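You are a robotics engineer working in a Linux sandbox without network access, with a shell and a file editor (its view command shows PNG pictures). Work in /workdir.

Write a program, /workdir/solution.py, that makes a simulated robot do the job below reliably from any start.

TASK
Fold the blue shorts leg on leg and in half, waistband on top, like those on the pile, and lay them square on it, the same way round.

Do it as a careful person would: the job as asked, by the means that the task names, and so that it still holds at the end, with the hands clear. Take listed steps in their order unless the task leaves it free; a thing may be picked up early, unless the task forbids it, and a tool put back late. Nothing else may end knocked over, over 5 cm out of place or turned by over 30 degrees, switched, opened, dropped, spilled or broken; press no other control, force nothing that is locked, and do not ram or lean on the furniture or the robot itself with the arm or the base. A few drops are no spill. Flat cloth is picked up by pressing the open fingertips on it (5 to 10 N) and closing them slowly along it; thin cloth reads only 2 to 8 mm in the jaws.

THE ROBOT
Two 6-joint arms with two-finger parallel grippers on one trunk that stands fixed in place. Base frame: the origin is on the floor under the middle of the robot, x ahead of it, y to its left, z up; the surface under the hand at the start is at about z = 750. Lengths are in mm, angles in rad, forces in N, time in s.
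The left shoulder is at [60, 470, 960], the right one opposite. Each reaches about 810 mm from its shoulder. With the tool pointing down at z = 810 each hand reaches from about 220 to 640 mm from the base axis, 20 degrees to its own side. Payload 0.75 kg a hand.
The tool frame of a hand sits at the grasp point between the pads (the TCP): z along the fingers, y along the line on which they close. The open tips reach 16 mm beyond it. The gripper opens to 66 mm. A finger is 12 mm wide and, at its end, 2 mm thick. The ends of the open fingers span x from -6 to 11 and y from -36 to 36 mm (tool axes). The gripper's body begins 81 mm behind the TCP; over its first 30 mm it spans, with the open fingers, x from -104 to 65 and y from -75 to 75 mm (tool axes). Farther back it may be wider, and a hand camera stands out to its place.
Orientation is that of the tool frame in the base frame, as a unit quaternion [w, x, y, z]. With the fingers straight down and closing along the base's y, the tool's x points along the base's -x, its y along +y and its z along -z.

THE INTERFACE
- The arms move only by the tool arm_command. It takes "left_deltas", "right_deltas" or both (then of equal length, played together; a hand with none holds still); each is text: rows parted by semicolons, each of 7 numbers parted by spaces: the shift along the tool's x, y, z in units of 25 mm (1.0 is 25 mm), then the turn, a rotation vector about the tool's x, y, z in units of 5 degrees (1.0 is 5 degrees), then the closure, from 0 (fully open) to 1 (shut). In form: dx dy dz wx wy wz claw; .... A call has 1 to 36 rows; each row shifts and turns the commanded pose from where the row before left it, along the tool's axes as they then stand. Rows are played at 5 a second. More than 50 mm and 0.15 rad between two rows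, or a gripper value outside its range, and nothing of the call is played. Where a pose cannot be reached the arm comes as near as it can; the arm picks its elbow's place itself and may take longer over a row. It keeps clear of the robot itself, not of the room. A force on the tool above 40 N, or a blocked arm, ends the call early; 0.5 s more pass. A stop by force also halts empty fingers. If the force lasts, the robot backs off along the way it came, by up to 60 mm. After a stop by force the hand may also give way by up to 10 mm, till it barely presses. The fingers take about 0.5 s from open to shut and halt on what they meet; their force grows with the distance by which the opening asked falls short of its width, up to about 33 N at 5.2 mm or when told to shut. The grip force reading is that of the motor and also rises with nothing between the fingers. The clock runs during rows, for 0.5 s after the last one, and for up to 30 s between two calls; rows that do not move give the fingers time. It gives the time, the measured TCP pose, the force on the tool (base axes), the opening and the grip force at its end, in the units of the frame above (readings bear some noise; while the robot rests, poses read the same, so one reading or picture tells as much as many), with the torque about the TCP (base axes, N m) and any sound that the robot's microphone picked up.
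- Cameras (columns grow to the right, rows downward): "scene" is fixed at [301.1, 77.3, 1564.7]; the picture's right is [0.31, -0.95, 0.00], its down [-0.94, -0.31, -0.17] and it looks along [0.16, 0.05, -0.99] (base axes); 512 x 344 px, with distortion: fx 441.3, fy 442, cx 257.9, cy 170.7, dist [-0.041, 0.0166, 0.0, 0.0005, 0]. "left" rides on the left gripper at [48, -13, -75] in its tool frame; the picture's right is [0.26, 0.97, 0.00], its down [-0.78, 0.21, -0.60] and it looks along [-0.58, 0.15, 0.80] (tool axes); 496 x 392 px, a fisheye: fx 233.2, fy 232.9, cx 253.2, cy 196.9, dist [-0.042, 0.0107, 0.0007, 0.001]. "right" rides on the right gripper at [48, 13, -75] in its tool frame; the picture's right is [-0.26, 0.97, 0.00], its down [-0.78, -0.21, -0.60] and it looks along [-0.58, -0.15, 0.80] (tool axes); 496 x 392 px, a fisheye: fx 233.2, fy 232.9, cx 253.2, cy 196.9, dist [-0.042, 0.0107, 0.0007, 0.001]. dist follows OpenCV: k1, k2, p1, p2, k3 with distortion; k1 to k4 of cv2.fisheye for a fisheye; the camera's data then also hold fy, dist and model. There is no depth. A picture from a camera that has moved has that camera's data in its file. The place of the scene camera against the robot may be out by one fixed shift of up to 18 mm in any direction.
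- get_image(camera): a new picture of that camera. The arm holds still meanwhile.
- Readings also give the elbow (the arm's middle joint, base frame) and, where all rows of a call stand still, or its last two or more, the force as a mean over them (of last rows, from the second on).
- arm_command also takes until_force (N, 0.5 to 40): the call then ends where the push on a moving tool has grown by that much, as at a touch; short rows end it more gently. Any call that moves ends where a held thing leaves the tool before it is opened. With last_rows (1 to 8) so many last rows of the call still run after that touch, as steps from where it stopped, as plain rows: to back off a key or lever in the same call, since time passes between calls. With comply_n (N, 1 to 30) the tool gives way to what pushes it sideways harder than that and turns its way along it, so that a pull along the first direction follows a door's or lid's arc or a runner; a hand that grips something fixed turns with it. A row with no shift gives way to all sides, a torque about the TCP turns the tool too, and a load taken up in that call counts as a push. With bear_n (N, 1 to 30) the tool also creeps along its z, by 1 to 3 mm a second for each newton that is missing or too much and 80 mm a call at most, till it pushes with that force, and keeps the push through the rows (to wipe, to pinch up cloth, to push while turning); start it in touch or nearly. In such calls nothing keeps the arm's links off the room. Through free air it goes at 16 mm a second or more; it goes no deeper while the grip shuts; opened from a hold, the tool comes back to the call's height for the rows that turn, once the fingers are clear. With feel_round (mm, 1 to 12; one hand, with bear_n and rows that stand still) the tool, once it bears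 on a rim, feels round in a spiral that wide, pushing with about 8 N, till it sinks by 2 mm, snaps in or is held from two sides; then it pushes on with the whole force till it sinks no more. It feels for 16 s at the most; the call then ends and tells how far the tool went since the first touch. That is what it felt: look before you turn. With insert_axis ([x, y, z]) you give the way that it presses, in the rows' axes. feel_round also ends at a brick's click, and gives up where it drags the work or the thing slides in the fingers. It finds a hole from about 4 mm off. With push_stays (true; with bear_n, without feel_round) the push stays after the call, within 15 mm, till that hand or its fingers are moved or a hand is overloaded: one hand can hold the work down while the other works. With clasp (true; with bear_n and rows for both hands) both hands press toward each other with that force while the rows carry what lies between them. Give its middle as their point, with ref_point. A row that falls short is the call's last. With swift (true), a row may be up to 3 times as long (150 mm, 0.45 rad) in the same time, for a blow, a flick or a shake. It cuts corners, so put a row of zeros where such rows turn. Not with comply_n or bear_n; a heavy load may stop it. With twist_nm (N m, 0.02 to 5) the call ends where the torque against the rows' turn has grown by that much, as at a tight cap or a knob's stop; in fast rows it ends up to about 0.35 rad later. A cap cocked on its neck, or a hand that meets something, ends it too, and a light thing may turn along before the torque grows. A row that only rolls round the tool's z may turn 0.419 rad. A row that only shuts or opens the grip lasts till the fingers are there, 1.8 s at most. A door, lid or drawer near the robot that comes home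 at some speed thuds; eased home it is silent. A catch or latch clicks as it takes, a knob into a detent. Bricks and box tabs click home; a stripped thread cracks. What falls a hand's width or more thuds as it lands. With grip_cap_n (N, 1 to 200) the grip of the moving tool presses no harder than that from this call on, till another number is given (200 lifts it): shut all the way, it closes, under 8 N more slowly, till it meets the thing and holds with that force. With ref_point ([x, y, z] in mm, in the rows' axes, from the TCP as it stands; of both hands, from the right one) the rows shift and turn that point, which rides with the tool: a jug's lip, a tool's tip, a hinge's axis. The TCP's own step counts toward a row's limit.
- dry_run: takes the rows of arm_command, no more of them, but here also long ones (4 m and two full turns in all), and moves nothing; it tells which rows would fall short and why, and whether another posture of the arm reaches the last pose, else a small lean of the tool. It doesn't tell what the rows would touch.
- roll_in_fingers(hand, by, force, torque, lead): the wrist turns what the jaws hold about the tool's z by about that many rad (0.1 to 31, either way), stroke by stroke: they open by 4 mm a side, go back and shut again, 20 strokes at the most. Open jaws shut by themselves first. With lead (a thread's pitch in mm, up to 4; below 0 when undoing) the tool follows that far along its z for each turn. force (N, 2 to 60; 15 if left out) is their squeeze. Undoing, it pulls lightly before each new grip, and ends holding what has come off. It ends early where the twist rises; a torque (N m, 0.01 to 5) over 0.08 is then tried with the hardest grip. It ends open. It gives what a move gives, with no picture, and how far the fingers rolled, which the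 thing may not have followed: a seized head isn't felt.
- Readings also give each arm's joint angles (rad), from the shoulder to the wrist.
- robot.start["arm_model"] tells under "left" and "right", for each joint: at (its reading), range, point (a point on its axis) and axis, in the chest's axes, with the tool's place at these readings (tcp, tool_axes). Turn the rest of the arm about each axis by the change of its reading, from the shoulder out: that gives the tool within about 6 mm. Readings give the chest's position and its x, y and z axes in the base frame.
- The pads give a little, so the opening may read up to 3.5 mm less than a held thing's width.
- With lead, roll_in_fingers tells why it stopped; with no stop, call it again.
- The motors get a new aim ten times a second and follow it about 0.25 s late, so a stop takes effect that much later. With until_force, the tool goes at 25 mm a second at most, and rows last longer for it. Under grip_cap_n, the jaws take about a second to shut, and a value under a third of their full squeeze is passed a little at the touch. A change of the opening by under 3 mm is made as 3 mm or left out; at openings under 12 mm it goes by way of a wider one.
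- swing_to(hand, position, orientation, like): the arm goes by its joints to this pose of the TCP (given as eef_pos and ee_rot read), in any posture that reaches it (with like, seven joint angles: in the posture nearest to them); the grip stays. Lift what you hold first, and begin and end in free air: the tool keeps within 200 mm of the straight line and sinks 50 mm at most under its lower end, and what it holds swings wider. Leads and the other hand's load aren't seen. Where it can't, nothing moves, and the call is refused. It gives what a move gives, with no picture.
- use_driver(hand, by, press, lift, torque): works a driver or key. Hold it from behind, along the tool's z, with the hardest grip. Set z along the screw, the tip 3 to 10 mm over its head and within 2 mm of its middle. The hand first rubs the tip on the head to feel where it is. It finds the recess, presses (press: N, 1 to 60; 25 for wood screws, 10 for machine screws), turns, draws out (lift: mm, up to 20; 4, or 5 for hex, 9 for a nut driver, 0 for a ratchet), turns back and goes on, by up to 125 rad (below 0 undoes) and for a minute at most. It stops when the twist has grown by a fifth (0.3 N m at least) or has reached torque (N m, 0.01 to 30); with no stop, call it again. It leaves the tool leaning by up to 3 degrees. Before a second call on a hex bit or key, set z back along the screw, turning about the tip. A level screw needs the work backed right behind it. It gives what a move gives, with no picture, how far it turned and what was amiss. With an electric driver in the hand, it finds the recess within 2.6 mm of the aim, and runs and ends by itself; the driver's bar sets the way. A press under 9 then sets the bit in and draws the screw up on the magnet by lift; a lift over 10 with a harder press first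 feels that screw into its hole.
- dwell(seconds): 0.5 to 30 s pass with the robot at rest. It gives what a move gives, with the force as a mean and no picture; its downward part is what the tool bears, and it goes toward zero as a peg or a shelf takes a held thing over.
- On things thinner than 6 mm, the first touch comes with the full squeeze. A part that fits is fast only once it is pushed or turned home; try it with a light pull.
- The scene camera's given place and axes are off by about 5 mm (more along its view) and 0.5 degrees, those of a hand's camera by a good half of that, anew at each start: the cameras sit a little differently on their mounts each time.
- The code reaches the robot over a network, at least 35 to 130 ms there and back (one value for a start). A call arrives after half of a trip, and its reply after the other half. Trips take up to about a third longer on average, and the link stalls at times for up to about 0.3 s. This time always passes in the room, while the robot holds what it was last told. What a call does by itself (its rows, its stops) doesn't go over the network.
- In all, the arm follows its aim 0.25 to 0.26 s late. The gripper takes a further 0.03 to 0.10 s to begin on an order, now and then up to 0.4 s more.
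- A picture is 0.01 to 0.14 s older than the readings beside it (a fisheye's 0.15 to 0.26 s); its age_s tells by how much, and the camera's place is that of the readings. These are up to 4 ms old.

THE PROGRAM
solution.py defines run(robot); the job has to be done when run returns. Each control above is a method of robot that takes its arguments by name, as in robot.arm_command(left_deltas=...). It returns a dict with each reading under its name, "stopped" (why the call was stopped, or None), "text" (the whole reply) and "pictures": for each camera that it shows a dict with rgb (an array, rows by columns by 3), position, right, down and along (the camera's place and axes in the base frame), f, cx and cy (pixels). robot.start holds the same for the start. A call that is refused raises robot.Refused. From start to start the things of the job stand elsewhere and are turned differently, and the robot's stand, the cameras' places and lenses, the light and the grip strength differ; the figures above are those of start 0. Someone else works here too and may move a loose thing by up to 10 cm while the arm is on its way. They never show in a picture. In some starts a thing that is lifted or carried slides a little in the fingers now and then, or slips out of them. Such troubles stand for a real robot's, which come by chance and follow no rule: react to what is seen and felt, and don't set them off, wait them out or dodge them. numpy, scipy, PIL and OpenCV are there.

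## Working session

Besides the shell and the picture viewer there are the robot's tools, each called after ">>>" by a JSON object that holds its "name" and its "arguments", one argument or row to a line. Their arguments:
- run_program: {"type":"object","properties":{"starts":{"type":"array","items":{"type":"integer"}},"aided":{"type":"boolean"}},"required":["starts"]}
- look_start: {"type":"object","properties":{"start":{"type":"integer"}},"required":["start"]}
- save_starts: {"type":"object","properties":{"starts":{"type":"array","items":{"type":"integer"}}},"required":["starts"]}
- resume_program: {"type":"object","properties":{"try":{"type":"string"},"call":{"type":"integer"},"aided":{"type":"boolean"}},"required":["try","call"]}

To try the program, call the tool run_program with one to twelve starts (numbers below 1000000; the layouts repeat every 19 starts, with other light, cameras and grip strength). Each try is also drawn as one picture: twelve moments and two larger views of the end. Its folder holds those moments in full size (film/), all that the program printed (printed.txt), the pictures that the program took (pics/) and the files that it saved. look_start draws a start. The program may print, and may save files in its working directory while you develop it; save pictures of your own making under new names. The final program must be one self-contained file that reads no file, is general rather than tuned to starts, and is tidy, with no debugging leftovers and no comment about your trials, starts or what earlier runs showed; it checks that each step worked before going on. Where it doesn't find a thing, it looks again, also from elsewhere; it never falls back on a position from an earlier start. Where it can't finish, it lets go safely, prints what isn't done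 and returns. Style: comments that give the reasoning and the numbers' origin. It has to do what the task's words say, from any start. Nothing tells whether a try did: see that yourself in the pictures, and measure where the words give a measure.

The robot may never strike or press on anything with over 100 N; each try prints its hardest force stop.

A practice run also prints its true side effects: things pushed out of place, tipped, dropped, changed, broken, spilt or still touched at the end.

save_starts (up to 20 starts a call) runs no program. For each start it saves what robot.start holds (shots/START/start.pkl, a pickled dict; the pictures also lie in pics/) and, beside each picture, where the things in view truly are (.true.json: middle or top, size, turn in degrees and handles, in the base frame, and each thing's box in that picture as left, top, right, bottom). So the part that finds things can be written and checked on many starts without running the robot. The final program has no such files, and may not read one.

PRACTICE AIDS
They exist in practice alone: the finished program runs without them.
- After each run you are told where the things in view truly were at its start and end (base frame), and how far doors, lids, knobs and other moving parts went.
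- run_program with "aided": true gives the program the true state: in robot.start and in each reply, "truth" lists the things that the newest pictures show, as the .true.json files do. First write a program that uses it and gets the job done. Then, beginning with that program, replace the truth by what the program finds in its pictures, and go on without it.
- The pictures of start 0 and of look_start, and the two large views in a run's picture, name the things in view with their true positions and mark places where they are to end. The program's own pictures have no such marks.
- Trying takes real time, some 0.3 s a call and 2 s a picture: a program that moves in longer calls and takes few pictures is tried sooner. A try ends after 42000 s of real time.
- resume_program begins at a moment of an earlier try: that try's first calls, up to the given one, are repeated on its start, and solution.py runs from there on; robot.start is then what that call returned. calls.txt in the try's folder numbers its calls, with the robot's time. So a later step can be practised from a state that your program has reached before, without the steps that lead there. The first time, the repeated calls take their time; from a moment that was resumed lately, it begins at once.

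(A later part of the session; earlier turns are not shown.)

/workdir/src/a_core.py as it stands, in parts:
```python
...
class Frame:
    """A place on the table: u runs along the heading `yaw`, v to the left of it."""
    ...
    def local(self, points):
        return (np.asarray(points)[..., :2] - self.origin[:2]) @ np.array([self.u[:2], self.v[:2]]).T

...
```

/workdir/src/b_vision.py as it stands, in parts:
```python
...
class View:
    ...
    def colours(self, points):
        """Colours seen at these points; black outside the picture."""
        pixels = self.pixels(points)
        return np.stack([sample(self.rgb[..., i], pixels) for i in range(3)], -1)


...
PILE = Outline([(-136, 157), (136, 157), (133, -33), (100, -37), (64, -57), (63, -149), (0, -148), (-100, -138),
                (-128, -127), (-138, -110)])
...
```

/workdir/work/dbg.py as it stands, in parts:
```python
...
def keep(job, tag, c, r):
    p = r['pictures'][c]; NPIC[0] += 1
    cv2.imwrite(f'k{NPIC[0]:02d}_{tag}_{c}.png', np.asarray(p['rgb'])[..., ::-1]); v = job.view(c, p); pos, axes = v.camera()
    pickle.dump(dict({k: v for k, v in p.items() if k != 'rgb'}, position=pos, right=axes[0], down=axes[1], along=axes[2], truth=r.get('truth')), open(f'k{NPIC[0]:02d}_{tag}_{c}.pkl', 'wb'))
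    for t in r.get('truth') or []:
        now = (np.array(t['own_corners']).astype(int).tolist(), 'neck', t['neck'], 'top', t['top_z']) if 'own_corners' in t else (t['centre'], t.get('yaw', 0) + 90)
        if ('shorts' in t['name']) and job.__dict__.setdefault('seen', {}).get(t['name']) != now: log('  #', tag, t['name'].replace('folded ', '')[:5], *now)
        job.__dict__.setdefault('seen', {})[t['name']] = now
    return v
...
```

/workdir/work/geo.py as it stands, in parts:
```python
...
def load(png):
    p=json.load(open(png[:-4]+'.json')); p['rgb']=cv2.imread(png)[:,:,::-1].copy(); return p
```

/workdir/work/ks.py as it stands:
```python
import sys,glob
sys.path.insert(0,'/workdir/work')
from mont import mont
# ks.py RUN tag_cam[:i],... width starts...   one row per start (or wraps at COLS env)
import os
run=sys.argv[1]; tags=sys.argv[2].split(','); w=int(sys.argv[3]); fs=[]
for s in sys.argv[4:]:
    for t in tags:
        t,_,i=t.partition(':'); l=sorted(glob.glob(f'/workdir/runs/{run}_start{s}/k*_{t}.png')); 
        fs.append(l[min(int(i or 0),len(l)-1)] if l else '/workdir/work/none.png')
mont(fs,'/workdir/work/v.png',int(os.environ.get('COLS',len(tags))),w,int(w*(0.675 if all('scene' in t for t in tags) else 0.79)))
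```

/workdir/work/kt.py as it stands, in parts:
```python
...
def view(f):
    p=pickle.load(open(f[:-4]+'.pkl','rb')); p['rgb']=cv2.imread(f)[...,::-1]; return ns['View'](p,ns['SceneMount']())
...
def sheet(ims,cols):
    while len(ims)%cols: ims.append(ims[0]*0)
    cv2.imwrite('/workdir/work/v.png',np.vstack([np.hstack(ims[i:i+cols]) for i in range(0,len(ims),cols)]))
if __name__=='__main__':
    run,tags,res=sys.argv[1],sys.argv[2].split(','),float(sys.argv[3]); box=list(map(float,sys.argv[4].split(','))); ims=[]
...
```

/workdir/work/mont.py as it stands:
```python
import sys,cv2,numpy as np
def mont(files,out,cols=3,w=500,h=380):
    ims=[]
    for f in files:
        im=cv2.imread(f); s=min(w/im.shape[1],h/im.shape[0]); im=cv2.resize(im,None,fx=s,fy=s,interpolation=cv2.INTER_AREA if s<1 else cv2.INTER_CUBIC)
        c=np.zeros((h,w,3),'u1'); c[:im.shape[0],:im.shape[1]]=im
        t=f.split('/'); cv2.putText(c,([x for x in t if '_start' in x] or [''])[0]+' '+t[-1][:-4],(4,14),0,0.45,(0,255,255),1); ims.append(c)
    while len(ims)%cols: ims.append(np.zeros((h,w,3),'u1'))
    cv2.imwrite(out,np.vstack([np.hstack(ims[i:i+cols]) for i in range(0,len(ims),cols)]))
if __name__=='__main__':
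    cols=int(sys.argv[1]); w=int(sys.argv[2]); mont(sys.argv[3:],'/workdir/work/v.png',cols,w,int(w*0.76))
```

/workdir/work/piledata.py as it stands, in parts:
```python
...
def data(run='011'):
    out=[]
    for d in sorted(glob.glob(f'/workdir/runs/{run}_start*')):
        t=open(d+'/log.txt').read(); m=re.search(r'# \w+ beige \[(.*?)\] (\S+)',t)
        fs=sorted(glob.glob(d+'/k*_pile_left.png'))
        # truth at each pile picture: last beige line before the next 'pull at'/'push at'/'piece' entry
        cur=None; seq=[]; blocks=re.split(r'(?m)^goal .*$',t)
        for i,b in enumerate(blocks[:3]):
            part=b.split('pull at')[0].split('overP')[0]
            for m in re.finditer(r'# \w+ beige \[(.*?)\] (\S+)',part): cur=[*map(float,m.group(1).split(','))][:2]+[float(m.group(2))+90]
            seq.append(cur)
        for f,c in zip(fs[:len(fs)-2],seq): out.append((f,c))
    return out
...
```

>>> {"name": "run_program", "arguments": {
  "starts": [100,101,102,103,104,106,107,108,109,110,111,117],
  "aided": true
}}

```text
start 100: the program ran to its end; ended at 212 s after 120 calls; force stops 1, the hardest at 48 N; side effects: none; picture: runs/012_start100/film.png
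truly, at the start (base frame, mm): blue shorts middle [484.0, 105.0, 753.0], its own corners (two of the hem, then the upper outer ends) [[261.0, -223.0, 756.0], [232.0, 410.0, 757.0], [716.0, 314.0, 757.0], [734.0, -78.0, 760.0]], the middle of its top edge [726.0, 116.0, 753.0], 100% lying open
truly, at the end (base frame, mm): blue shorts middle [493.0, 657.0, 791.0], its own corners (two of the hem, then the upper outer ends) [[490.0, 481.0, 783.0], [499.0, 482.0, 795.0], [628.0, 576.0, 757.0], [630.0, 562.0, 805.0]], the middle of its top edge [681.0, 751.0, 795.0], 32% lying open; folded beige shorts middle [488.0, 634.0, 774.0], turned -113.0 degrees; folded grey shorts middle [493.0, 641.0, 758.0], turned -114.0 degrees; iron heat dial middle [365.0, 991.0, 939.0], turned to 0.0 degrees (shut 0.0, open 270.0); iron middle [350.0, 991.0, 936.0], turned 0.0 degrees
truly, parts that move: iron heat dial turns from 0 (shut) to 270 (open) degrees: 0 at the start, 0 to 0 on the way, 0 at the end

start 101: the program ran to its end; ended at 191 s after 125 calls; force stops 0; side effects: shorts pile was pushed out of place; picture: runs/012_start101/film.png
truly, at the start (base frame, mm): blue shorts middle [448.0, 85.0, 753.0], its own corners (two of the hem, then the upper outer ends) [[227.0, -244.0, 756.0], [194.0, 389.0, 756.0], [679.0, 296.0, 757.0], [699.0, -97.0, 760.0]], the middle of its top edge [689.0, 97.0, 753.0], 100% lying open; folded beige shorts middle [390.0, 616.0, 774.0], turned -77.0 degrees; folded grey shorts middle [387.0, 611.0, 758.0], turned -80.0 degrees
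truly, at the end (base frame, mm): blue shorts middle [476.0, 624.0, 791.0], its own corners (two of the hem, then the upper outer ends) [[468.0, 448.0, 785.0], [505.0, 461.0, 796.0], [593.0, 512.0, 775.0], [586.0, 504.0, 801.0]], the middle of its top edge [666.0, 677.0, 805.0], 32% lying open; folded beige shorts middle [456.0, 598.0, 774.0], turned -118.0 degrees; folded grey shorts middle [468.0, 619.0, 758.0], turned -120.0 degrees; iron heat dial middle [315.0, 941.0, 939.0], turned to 0.0 degrees (shut 0.0, open 270.0); iron middle [300.0, 941.0, 936.0], turned 0.0 degrees
truly, parts that move: iron heat dial turns from 0 (shut) to 270 (open) degrees: 0 at the start, 0 to 0 on the way, 0 at the end

start 102: the program ran to its end; ended at 172 s after 109 calls; force stops 0; side effects: none; picture: runs/012_start102/film.png
truly, at the start (base frame, mm): blue shorts middle [452.0, 56.0, 753.0], its own corners (two of the hem, then the upper outer ends) [[226.0, -270.0, 756.0], [203.0, 364.0, 756.0], [686.0, 263.0, 756.0], [700.0, -130.0, 760.0]], the middle of its top edge [694.0, 65.0, 753.0], 100% lying open
truly, at the end (base frame, mm): blue shorts middle [395.0, 598.0, 791.0], its own corners (two of the hem, then the upper outer ends) [[512.0, 477.0, 774.0], [521.0, 483.0, 784.0], [558.0, 596.0, 773.0], [550.0, 594.0, 814.0]], the middle of its top edge [486.0, 776.0, 792.0], 30% lying open; folded beige shorts middle [393.0, 589.0, 774.0], turned -70.0 degrees; folded grey shorts middle [377.0, 602.0, 758.0], turned -71.0 degrees; iron heat dial middle [315.0, 941.0, 939.0], turned to 0.0 degrees (shut 0.0, open 270.0); iron middle [300.0, 941.0, 936.0], turned 0.0 degrees
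truly, parts that move: iron heat dial turns from 0 (shut) to 270 (open) degrees: 0 at the start, 0 to 0 on the way, 0 at the end

start 103: the program ran to its end; ended at 188 s after 125 calls; force stops 0; side effects: shorts pile was pushed out of place; picture: runs/012_start103/film.png
truly, at the start (base frame, mm): blue shorts middle [431.0, 17.0, 753.0], its own corners (two of the hem, then the upper outer ends) [[192.0, -299.0, 756.0], [194.0, 335.0, 756.0], [673.0, 215.0, 756.0], [671.0, -179.0, 760.0]], the middle of its top edge [673.0, 16.0, 753.0], 100% lying open
truly, at the end (base frame, mm): blue shorts middle [431.0, 613.0, 793.0], its own corners (two of the hem, then the upper outer ends) [[428.0, 465.0, 784.0], [448.0, 492.0, 786.0], [559.0, 498.0, 761.0], [535.0, 459.0, 792.0]], the middle of its top edge [630.0, 628.0, 809.0], 32% lying open; folded beige shorts middle [434.0, 577.0, 774.0], turned -126.0 degrees; folded grey shorts middle [450.0, 596.0, 758.0], turned -128.0 degrees; iron heat dial middle [315.0, 941.0, 939.0], turned to 0.0 degrees (shut 0.0, open 270.0); iron middle [300.0, 941.0, 936.0], turned 0.0 degrees
truly, parts that move: iron heat dial turns from 0 (shut) to 270 (open) degrees: 0 at the start, 0 to 0 on the way, 0 at the end

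start 104: the program ran to its end; ended at 182 s after 111 calls; force stops 0; side effects: shorts pile was pushed out of place; picture: runs/012_start104/film.png
truly, at the start (base frame, mm): blue shorts middle [436.0, 56.0, 753.0], its own corners (two of the hem, then the upper outer ends) [[217.0, -274.0, 756.0], [180.0, 359.0, 757.0], [666.0, 268.0, 757.0], [688.0, -125.0, 760.0]], the middle of its top edge [677.0, 70.0, 753.0], 100% lying open
truly, at the end (base frame, mm): blue shorts middle [463.0, 639.0, 791.0], its own corners (two of the hem, then the upper outer ends) [[433.0, 459.0, 784.0], [483.0, 486.0, 792.0], [580.0, 521.0, 773.0], [579.0, 510.0, 796.0]], the middle of its top edge [662.0, 682.0, 807.0], 33% lying open; folded beige shorts middle [451.0, 616.0, 774.0], turned -121.0 degrees; folded grey shorts middle [467.0, 637.0, 758.0], turned -123.0 degrees; iron heat dial middle [315.0, 941.0, 939.0], turned to 0.0 degrees (shut 0.0, open 270.0); iron middle [300.0, 941.0, 936.0], turned 0.0 degrees
truly, parts that move: iron heat dial turns from 0 (shut) to 270 (open) degrees: 0 at the start, 0 to 0 on the way, 0 at the end

start 106: the program ran to its end; ended at 175 s after 117 calls; force stops 0; side effects: none; picture: runs/012_start106/film.png
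truly, at the start (base frame, mm): blue shorts middle [448.0, -65.0, 753.0], its own corners (two of the hem, then the upper outer ends) [[227.0, -394.0, 756.0], [194.0, 239.0, 756.0], [679.0, 146.0, 757.0], [699.0, -247.0, 760.0]], the middle of its top edge [689.0, -53.0, 753.0], 100% lying open; folded beige shorts middle [400.0, 443.0, 774.0], turned -109.0 degrees; folded grey shorts middle [400.0, 445.0, 758.0], turned -111.0 degrees
truly, at the end (base frame, mm): blue shorts middle [448.0, 450.0, 791.0], its own corners (two of the hem, then the upper outer ends) [[378.0, 260.0, 763.0], [379.0, 266.0, 793.0], [573.0, 369.0, 778.0], [530.0, 338.0, 801.0]], the middle of its top edge [628.0, 506.0, 785.0], 31% lying open; folded beige shorts middle [432.0, 424.0, 774.0], turned -131.0 degrees; folded grey shorts middle [448.0, 445.0, 758.0], turned -134.0 degrees; iron heat dial middle [315.0, 791.0, 939.0], turned to 0.0 degrees (shut 0.0, open 270.0); iron middle [300.0, 791.0, 936.0], turned 0.0 degrees
truly, parts that move: iron heat dial turns from 0 (shut) to 270 (open) degrees: 0 at the start, 0 to 0 on the way, 0 at the end
Not done: the pile was not found

start 107: the program ran to its end; ended at 180 s after 108 calls; force stops 0; side effects: shorts pile was pushed out of place; picture: runs/012_start107/film.png
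truly, at the start (base frame, mm): blue shorts middle [471.0, -11.0, 753.0], its own corners (two of the hem, then the upper outer ends) [[233.0, -328.0, 756.0], [233.0, 306.0, 756.0], [713.0, 187.0, 756.0], [712.0, -206.0, 760.0]], the middle of its top edge [713.0, -11.0, 753.0], 100% lying open; folded beige shorts middle [376.0, 527.0, 774.0], turned -92.0 degrees; folded grey shorts middle [367.0, 518.0, 758.0], turned -95.0 degrees
truly, at the end (base frame, mm): blue shorts middle [467.0, 536.0, 792.0], its own corners (two of the hem, then the upper outer ends) [[381.0, 356.0, 778.0], [433.0, 352.0, 786.0], [570.0, 432.0, 779.0], [553.0, 410.0, 791.0]], the middle of its top edge [660.0, 575.0, 794.0], 32% lying open; folded beige shorts middle [452.0, 514.0, 774.0], turned -133.0 degrees; folded grey shorts middle [468.0, 529.0, 758.0], turned -136.0 degrees; iron heat dial middle [315.0, 891.0, 939.0], turned to 0.0 degrees (shut 0.0, open 270.0); iron middle [300.0, 891.0, 936.0], turned 0.0 degrees
truly, parts that move: iron heat dial turns from 0 (shut) to 270 (open) degrees: 0 at the start, 0 to 0 on the way, 0 at the end

start 108: the program ran to its end; ended at 167 s after 104 calls; force stops 0; side effects: none; picture: runs/012_start108/film.png
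truly, at the start (base frame, mm): blue shorts middle [459.0, 52.0, 753.0], its own corners (two of the hem, then the upper outer ends) [[226.0, -269.0, 756.0], [217.0, 366.0, 756.0], [698.0, 254.0, 756.0], [703.0, -140.0, 760.0]], the middle of its top edge [701.0, 55.0, 753.0], 100% lying open; folded beige shorts middle [405.0, 628.0, 774.0], turned -103.0 degrees; folded grey shorts middle [402.0, 627.0, 758.0], turned -105.0 degrees
truly, at the end (base frame, mm): blue shorts middle [414.0, 646.0, 792.0], its own corners (two of the hem, then the upper outer ends) [[436.0, 442.0, 751.0], [442.0, 428.0, 769.0], [546.0, 634.0, 795.0], [532.0, 634.0, 817.0]], the middle of its top edge [510.0, 819.0, 773.0], 31% lying open; folded beige shorts middle [419.0, 632.0, 774.0], turned -104.0 degrees; folded grey shorts middle [416.0, 642.0, 758.0], turned -107.0 degrees; iron heat dial middle [315.0, 941.0, 939.0], turned to 0.0 degrees (shut 0.0, open 270.0); iron middle [300.0, 941.0, 936.0], turned 0.0 degrees
truly, parts that move: iron heat dial turns from 0 (shut) to 270 (open) degrees: 0 at the start, 0 to 0 on the way, 0 at the end

start 109: the program ran to its end; ended at 159 s after 102 calls; force stops 0; side effects: shorts pile was pushed out of place; picture: runs/012_start109/film.png
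truly, at the start (base frame, mm): blue shorts middle [449.0, -97.0, 753.0], its own corners (two of the hem, then the upper outer ends) [[230.0, -428.0, 756.0], [193.0, 205.0, 756.0], [678.0, 115.0, 757.0], [701.0, -277.0, 760.0]], the middle of its top edge [690.0, -83.0, 753.0], 100% lying open
truly, at the end (base frame, mm): blue shorts middle [412.0, 243.0, 788.0], its own corners (two of the hem, then the upper outer ends) [[425.0, -17.0, 751.0], [518.0, 381.0, 759.0], [574.0, 285.0, 773.0], [535.0, 58.0, 759.0]], the middle of its top edge [570.0, 249.0, 787.0], 44% lying open; folded beige shorts middle [403.0, 210.0, 774.0], turned -98.0 degrees; folded grey shorts middle [397.0, 206.0, 758.0], turned -101.0 degrees
truly, parts that move: iron heat dial turns from 0 (shut) to 270 (open) degrees: 0 at the start, 0 to 0 on the way, 0 at the end
Not done: the pile was not found

start 110: the program ran to its end; ended at 210 s after 121 calls; force stops 0; side effects: none; picture: runs/012_start110/film.png
truly, at the start (base frame, mm): blue shorts middle [432.0, 2.0, 753.0], its own corners (two of the hem, then the upper outer ends) [[207.0, -324.0, 756.0], [182.0, 310.0, 756.0], [666.0, 209.0, 757.0], [680.0, -184.0, 760.0]], the middle of its top edge [674.0, 11.0, 753.0], 100% lying open
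truly, at the end (base frame, mm): blue shorts middle [451.0, 606.0, 791.0], its own corners (two of the hem, then the upper outer ends) [[528.0, 460.0, 784.0], [522.0, 455.0, 795.0], [624.0, 568.0, 775.0], [612.0, 555.0, 804.0]], the middle of its top edge [599.0, 750.0, 802.0], 31% lying open; folded beige shorts middle [458.0, 580.0, 774.0], turned -92.0 degrees; folded grey shorts middle [450.0, 575.0, 758.0], turned -95.0 degrees; iron heat dial middle [315.0, 891.0, 939.0], turned to 0.0 degrees (shut 0.0, open 270.0); iron middle [300.0, 891.0, 936.0], turned 0.0 degrees
truly, parts that move: iron heat dial turns from 0 (shut) to 270 (open) degrees: 0 at the start, 0 to 0 on the way, 0 at the end

start 111: the program ran to its end; ended at 211 s after 136 calls; force stops 0; side effects: none; picture: runs/012_start111/film.png
truly, at the start (base frame, mm): blue shorts middle [469.0, -14.0, 753.0], its own corners (two of the hem, then the upper outer ends) [[232.0, -332.0, 756.0], [230.0, 302.0, 757.0], [710.0, 185.0, 757.0], [711.0, -208.0, 760.0]], the middle of its top edge [711.0, -13.0, 753.0], 100% lying open
truly, at the end (base frame, mm): blue shorts middle [387.0, 562.0, 786.0], its own corners (two of the hem, then the upper outer ends) [[419.0, 417.0, 783.0], [442.0, 432.0, 802.0], [565.0, 501.0, 784.0], [559.0, 490.0, 807.0]], the middle of its top edge [565.0, 682.0, 809.0], 31% lying open; folded beige shorts middle [454.0, 556.0, 774.0], turned -86.0 degrees; folded grey shorts middle [446.0, 544.0, 758.0], turned -89.0 degrees; iron heat dial middle [315.0, 891.0, 939.0], turned to 0.0 degrees (shut 0.0, open 270.0); iron middle [300.0, 891.0, 936.0], turned 0.0 degrees
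truly, parts that move: iron heat dial turns from 0 (shut) to 270 (open) degrees: 0 at the start, 0 to 0 on the way, 0 at the end

start 117: the program ran to its end; ended at 159 s after 106 calls; force stops 0; side effects: none; picture: runs/012_start117/film.png
truly, at the start (base frame, mm): blue shorts middle [498.0, 135.0, 753.0], its own corners (two of the hem, then the upper outer ends) [[277.0, -194.0, 756.0], [244.0, 439.0, 756.0], [729.0, 346.0, 757.0], [749.0, -47.0, 760.0]], the middle of its top edge [739.0, 147.0, 753.0], 100% lying open
truly, at the end (base frame, mm): blue shorts middle [485.0, 662.0, 788.0], its own corners (two of the hem, then the upper outer ends) [[581.0, 538.0, 784.0], [592.0, 541.0, 803.0], [663.0, 666.0, 784.0], [656.0, 626.0, 796.0]], the middle of its top edge [613.0, 815.0, 810.0], 32% lying open; folded beige shorts middle [535.0, 669.0, 774.0], turned -76.0 degrees; folded grey shorts middle [532.0, 679.0, 758.0], turned -79.0 degrees; iron heat dial middle [365.0, 991.0, 939.0], turned to 0.0 degrees (shut 0.0, open 270.0); iron middle [350.0, 991.0, 936.0], turned 0.0 degrees
truly, parts that move: iron heat dial turns from 0 (shut) to 270 (open) degrees: 0 at the start, 0 to 0 on the way, 0 at the end
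```

```bash
cd /workdir; cat > work/onpile.py <<'E'
"""onpile.py RUN starts: last views rectified in the beige pile's true frame, and the corners in that frame"""
from kt import *
import re,os
globals().update(ns)
def truth(f):
    return {t['name'].replace('folded ','')[:4]:t for t in pickle.load(open(f[:-4]+'.pkl','rb')).get('truth') or []}
def rect(f,F,z=795,res=1.25):
    U,V=np.meshgrid(np.arange(200,-200,-res),np.arange(215,-215,-res),indexing='ij')
    im=np.ascontiguousarray(view(f).colours(F.origin+U[...,None]*F.u+V[...,None]*F.v+[0,0,z]).astype('u1')[...,::-1])
    cv2.polylines(im,[np.int32([((215-v)/res,(200-u)/res) for u,v in PILE.corners])],True,(0,0,255)); return im
if __name__=='__main__':
    ims=[]; run=sys.argv[1]
    for s in sys.argv[2:]:
        fs=sorted(glob.glob(f'/workdir/runs/{run}_start{s}/k*.png')); i=[k for k,f in enumerate(fs) if 'down2' in f]
        if not i: continue
        fs=[f for f in fs[i[-1]+1:] if f.endswith('left.png') and 'beig' in truth(f)]
        if not fs: continue
        f=fs[int(os.environ.get('I',0))]; T=truth(f); F=Frame(*T['beig']['centre'][:2],T['beig']['yaw']+90); b=T['blue']
        print(s,'hems',F.local(b['own_corners'][:2]).round().astype(int).tolist(),'waist',F.local(b['own_corners'][2:]).round().astype(int).tolist(),'neck',F.local(b['neck']).round(),'top',b['top_z'],'mid',F.local(b['centre']).round())
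        im=rect(f,F); cv2.putText(im,s,(3,14),0,0.5,(0,255,255)); ims.append(im)
    sheet(ims,4)
E
cd work; python onpile.py 012 100 101 102 103 104 106 107 108 109 110 111 117; cd ..; cp work/v.png work/v2.png; python work/kt.py 012 piece_scene 1.8 100,780,-250,370,760 4  100 101 102 103 104 106 107 108 109 110 111 117; head -qn1 runs/012_start1*/log.txt | sed -E "s/'(start|end)': \([^)]*\),//g" | tr -d "'{}"
```

```text
100 hems [[57, -142], [63, -138]] waist [[150, -3], [155, -14]] neck [133. 180.] top 814.0 mid [-6. 22.]
101 hems [[82, -132], [103, -101]] waist [[160, -15], [156, -25]] neck [149. 165.] top 813.0 mid [ 4. 33.]
102 hems [[71, -147], [82, -144]] waist [[155, -51], [147, -50]] neck [147. 143.] top 815.0 mid [2. 6.]
103 hems [[61, -96], [60, -62]] waist [[148, 7], [151, -39]] neck [132. 153.] top 823.0 mid [-22.  27.]
104 hems [[59, -148], [91, -101]] waist [[157, -23], [162, -32]] neck [151. 158.] top 811.0 mid [-2. 23.]
106 hems [[68, -170], [65, -156]] waist [[142, 48], [129, -3]] neck [ 98. 188.] top 811.0 mid [-5. 30.]
107 hems [[59, -163], [99, -133]] waist [[141, 22], [144, -6]] neck [107. 187.] top 816.0 mid [-5. 27.]
108 hems [[58, -185], [73, -195]] waist [[123, 32], [109, 28]] neck [ 45. 203.] top 824.0 mid [-8. 12.]
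109 hems [[53, -222], [90, 185]] waist [[159, 98], [152, -132]] neck [160.  62.] top 825.0 mid [ 4. 34.]
110 hems [[72, -119], [65, -124]] waist [[164, -8], [152, -21]] neck [135. 173.] top 813.0 mid [-9. 25.]
111 hems [[-40, -137], [-15, -122]] waist [[111, -61], [105, -70]] neck [122. 121.] top 817.0 mid [-62.  11.]
117 hems [[15, -137], [27, -137]] waist [[124, -31], [107, -67]] neck [108. 126.] top 810.0 mid [-50.   6.]
(484, 105) 0   hem: 1030, waist: 978, rows: 9 start: 215, high: 1005, tilt: 0, pitch: 45, rows: 9, low: 802 left: 20.0, right: 20.0
(448, 85) 1   hem: 1015, waist: 955, rows: 9 start: 215, high: 1005, tilt: 30, pitch: 45, rows: 9, low: 802 left: 20.0, right: 20.0
(452, 56) 2   hem: 1030, waist: 978, rows: 6 start: 215, high: 1005, tilt: 0, pitch: 45, rows: 9, low: 802 left: 20.0, right: 30
(431, 17) 3   hem: 1030, waist: 978, rows: 9 start: 215, high: 1005, tilt: 30, pitch: 45, rows: 9, low: 802 left: 20.0, right: 30
(436, 56) 4   hem: 1015, waist: 955, rows: 9 start: 215, high: 1005, tilt: 0, pitch: 45, rows: 9, low: 802 left: 20.0, right: 20.0
(448, -65) 5   hem: 1030, waist: 978, rows: 6 start: 215, high: 1005, tilt: 30, pitch: 45, rows: 9, low: 802 left: 20.0, right: 20.0
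(471, -11) 6   hem: 1030, waist: 978, rows: 9 start: 215, high: 1005, tilt: 0, pitch: 45, rows: 9, low: 802 left: 20.0, right: 30
(459, 52) 7   hem: 1015, waist: 955, rows: 9 start: 215, high: 1005, tilt: 30, pitch: 45, rows: 9, low: 802 left: 20.0, right: 30
(449, -97) 8   hem: 1030, waist: 978, rows: 6 start: 215, high: 1005, tilt: 0, pitch: 45, rows: 9, low: 802 left: 20.0, right: 20.0
(432, 2) 9   hem: 1030, waist: 978, rows: 9 start: 215, high: 1005, tilt: 30, pitch: 45, rows: 9, low: 802 left: 20.0, right: 20.0
(469, -14) 10   hem: 1015, waist: 955, rows: 9 start: 215, high: 1005, tilt: 0, pitch: 45, rows: 9, low: 802 left: 20.0, right: 30
(498, 135) 12   hem: 1030, waist: 978, rows: 9 start: 215, high: 1005, tilt: 0, pitch: 45, rows: 9, low: 802 left: 20.0, right: 20.0
```

View /workdir/work/v2.png

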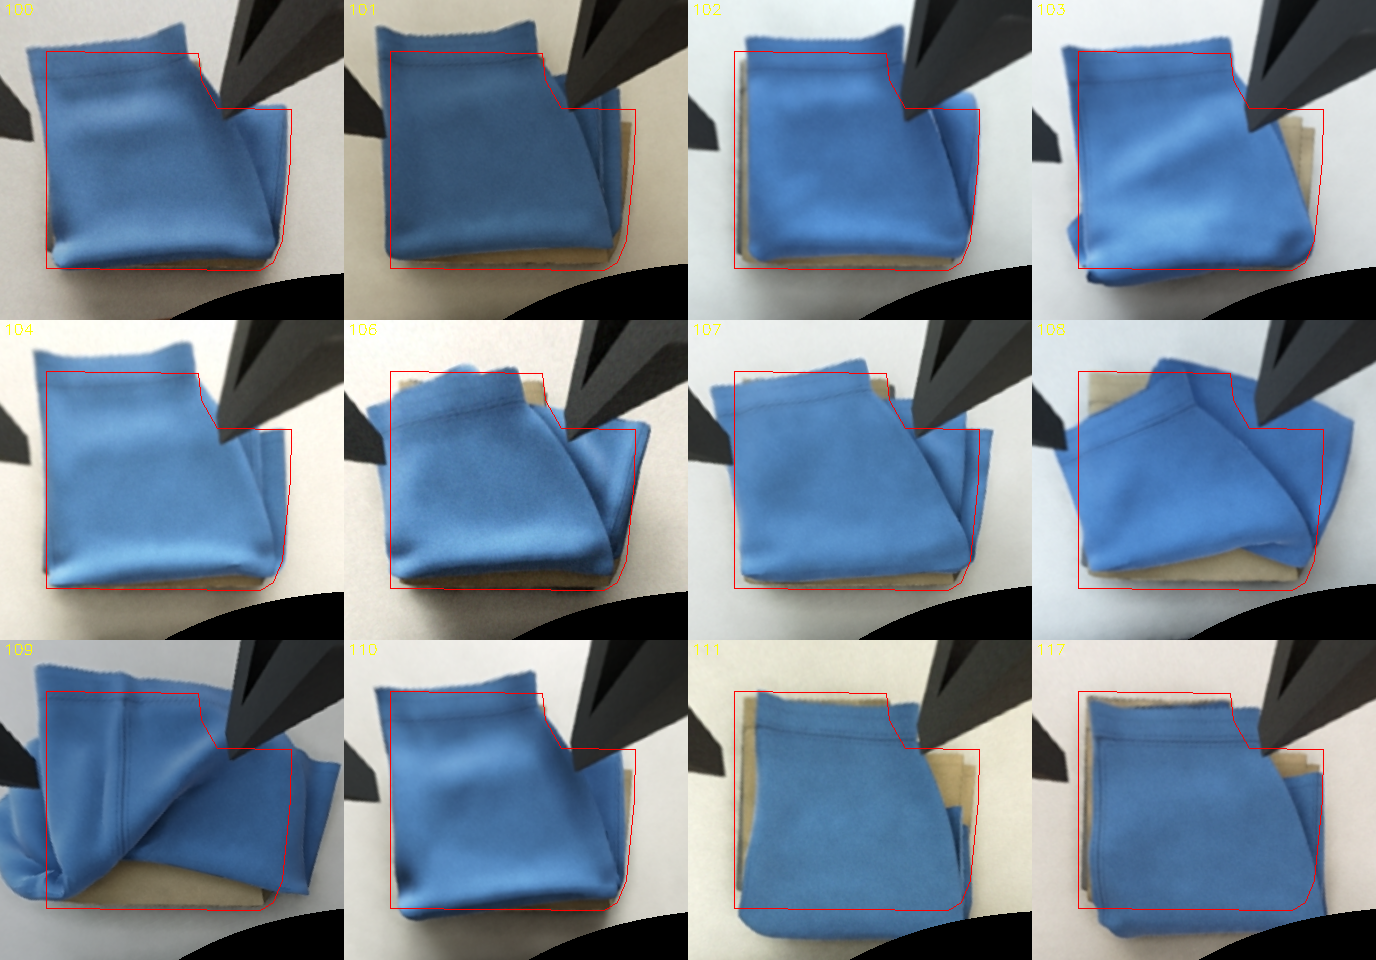

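View /workdir/work/v.png

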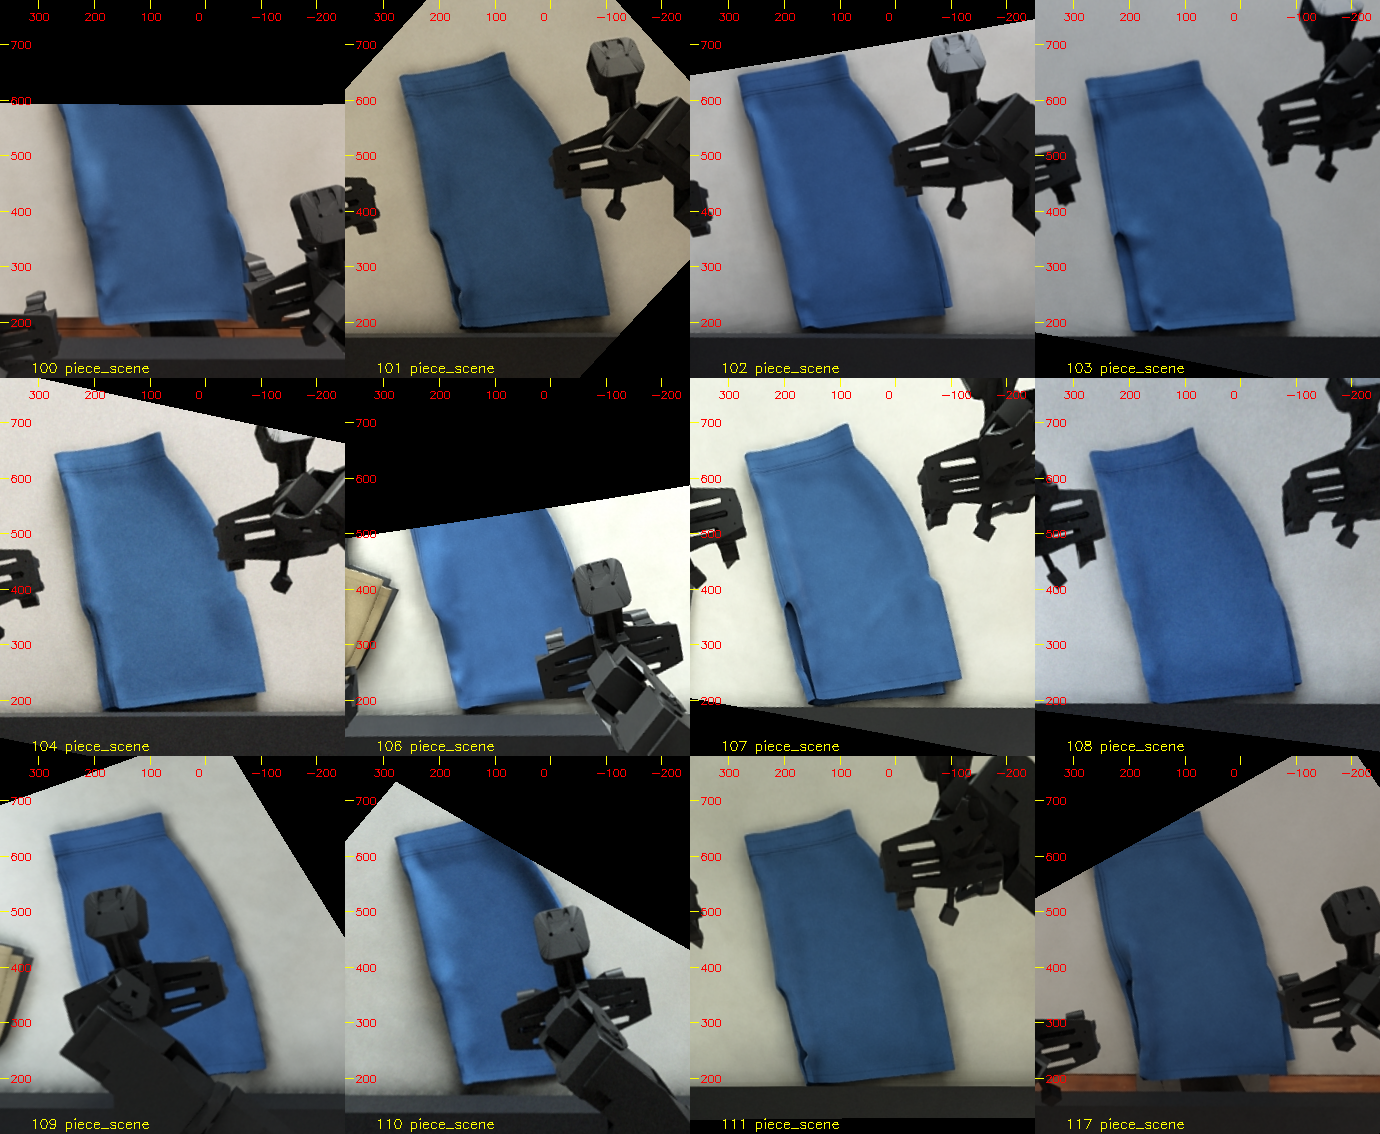

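```bash
cd /workdir && for s in 100 101 102 103 104 106 107 108 109 110 111 117; do echo "== $s"; awk '/= find_piece/{f=1} f' runs/012_start$s/log.txt | awk '/^push right/{exit} 1' | grep -E "^(pinch|span|top2|down2|room|!!|= find_piece)" | sed -E 's/ t=[0-9.]+//; s/off=\[[^]]*\] //; s/F=\[[^]]*\] //; s/\. +/ /g; s/tip=//; s/gap=//; s/ sq=([0-9]+)[.0-9]*/\/\1/; s/= find_piece/P/' | tr -s ' ' | tr '\n' ';'; echo; done; COLS=6 python work/ks.py 012 piece_scene:1,top2_scene,down2_scene 280 103 106 108 109 111 117 104 107
```

```text
== 100
P [168.8 215.4 5.7];pinch r [407 -26 762.] 6.0/17;room r [ 428 -251 768.] 5.5/33;P [147.6 -39.2 14.8];pinch l [363 -7 760.] 2.3/33;span 253.54720979642389;top2 l [ 642 307 1000.] 2.3/32;top2 r [614 59 986.] 5.2/32;down2 l [320 343 796.] 2.3/32;down2 r [301 94 800.] 6.0/33;
== 101
P [167.8 189.6 9 ];pinch r [421 -41 771.] 5.4/23;room r [ 454 -250 773.] 5.0/23;P [164 -59.2 16.7];pinch l [376 -21 766.] 7.0/15;span 243.25659097711687;top2 l [ 638 302 1019.] 7.0/15;top2 r [604 65 991.] 5.0/23;down2 l [324 340 801.] 8.3/18;down2 r [297 101 803.] 5.8/24;
== 102
P [168.6 208.8 8.8];pinch r [420 -10 765.] 5.9/32;room r [ 455 -239 769.] 5.9/33;P [158 -53.7 16.2];pinch l [370 -17 758.] 2.0/21;span 239.09450653913737;top2 l [ 636 287 1003.] 2.0/21;top2 r [596 54 997.] 5.8/32;down2 l [315 339 797.] 2.0/21;down2 r [296 102 804.] 6.7/33;
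== 103
P [161 207.4 8.2];pinch r [408 -13 763.] 8.8/23;room r [ 442 -239 770.] 5.1/24;P [137.6 -77.4 21.7];pinch l [341 -23 760.] 8.5/15;span 241.02228411880716;top2 l [ 630 293 1013.] 6.8/12;top2 r [589 65 974.] 4.8/23;down2 l [309 342 799.] 7.5/13;down2 r [278 108 795.] 3.7/23;
== 104
P [167.3 206.4 6.6];pinch r [411 -31 762.] 4.8/29;room r [ 435 -253 766.] 4.6/28;P [157.3 -36.3 13.5];pinch l [367 -10 762.] 4.8/28;span 252.62318201834913;top2 l [ 631 299 1004.] 4.1/29;top2 r [608 53 998.] 4.3/29;down2 l [311 334 799.] 4.3/28;down2 r [294 84 798.] 4.9/29;
== 106
P [169.2 193.6 9.8];pinch r [425 -30 768.] 8.5/19;room r [ 463 -250 771.] 6.4/15;P [208.1 -53.3 18.5];pinch l [419 -11 765.] 8.7/21;span 243.46350080225355;top2 l [ 628 307 1017.] 7.3/17;top2 r [596 68 980.] 5.9/14;down2 l [307 341 800.] 9.1/22;down2 r [291 102 805.] 6.9/17;
== 107
P [175.5 194.8 7.6];pinch r [421 -29 765.] 4.7/24;room r [ 448 -239 768.] 4.5/25;P [205.1 -31.9 13.6];pinch l [416 -5 759.] 7.7/15;span 236.93654369085488;top2 l [ 636 293 1007.] 6.5/11;top2 r [599 61 996.] 4.5/24;down2 l [320 340 801.] 7.6/14;down2 r [293 109 804.] 5.6/25;
== 108
P [167.8 191.4 9.5];pinch r [422 -26 771.] 9.3/24;room r [ 454 -234 773.] 9.0/23;P [230.9 -5.4 10.7];pinch l [442 10 756.] 4.6/24;span 246.52621760314477;top2 l [ 627 299 1021.] 4.6/24;top2 r [595 58 975.] 6.4/16;down2 l [308 339 800.] 5.2/25;down2 r [296 97 808.] 8.7/22;
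== 109
P [167.2 195 9.7];pinch r [421 -31 757.] 3.7/22;room r [ 460 -248 758.] 3.7/22;P [192.5 -61.7 27.7];pinch l [384 22 765.] 8.4/18;span 282.57004520514005;top2 l [ 639 306 1002.] 7.4/14;top2 r [600 23 998.] 3.7/21;down2 l [322 343 801.] 9.3/18;down2 r [282 62 791.] 3.7/22;!! FAILED Trouble('the pile was not found');
== 110
P [164 186.8 10.3];pinch r [421 -34 765.] 6.9/18;room r [ 458 -248 768.] 5.3/30;P [162.5 -59.4 18.9];pinch l [369 -16 756.] 2.8/21;span 249.72700440628057;top2 l [ 635 294 1014.] 2.7/20;top2 r [599 44 980.] 4.9/30;down2 l [316 339 797.] 2.7/21;down2 r [292 92 801.] 5.7/29;
== 111
P [162.6 191.3 8.5];pinch r [411 -29 766.] 7.0/18;room r [ 442 -235 771.] 7.0/17;P [167.1 -46.5 13.6];pinch l [380 -22 761.] 8.6/21;span 224.22886861024912;top2 l [ 629 293 1074.] 7.5/20;top2 r [ 594 65 1077.] 6.8/17;down2 l [317 329 854.] 7.5/20;down2 r [277 98 866.] 6.5/17;
== 117
P [173.9 205.4 8.1];pinch r [423 -29 763.] 4.4/33;room r [ 453 -249 765.] 4.1/33;P [172.4 -36.8 14.1];pinch l [387 -7 753.] 4.6/21;span 251.8541826593649;top2 l [ 648 302 1074.] 3.5/33;top2 r [ 610 43 1076.] 3.7/33;down2 l [339 337 855.] 3.5/32;down2 r [292 78 864.] 3.5/32;
```

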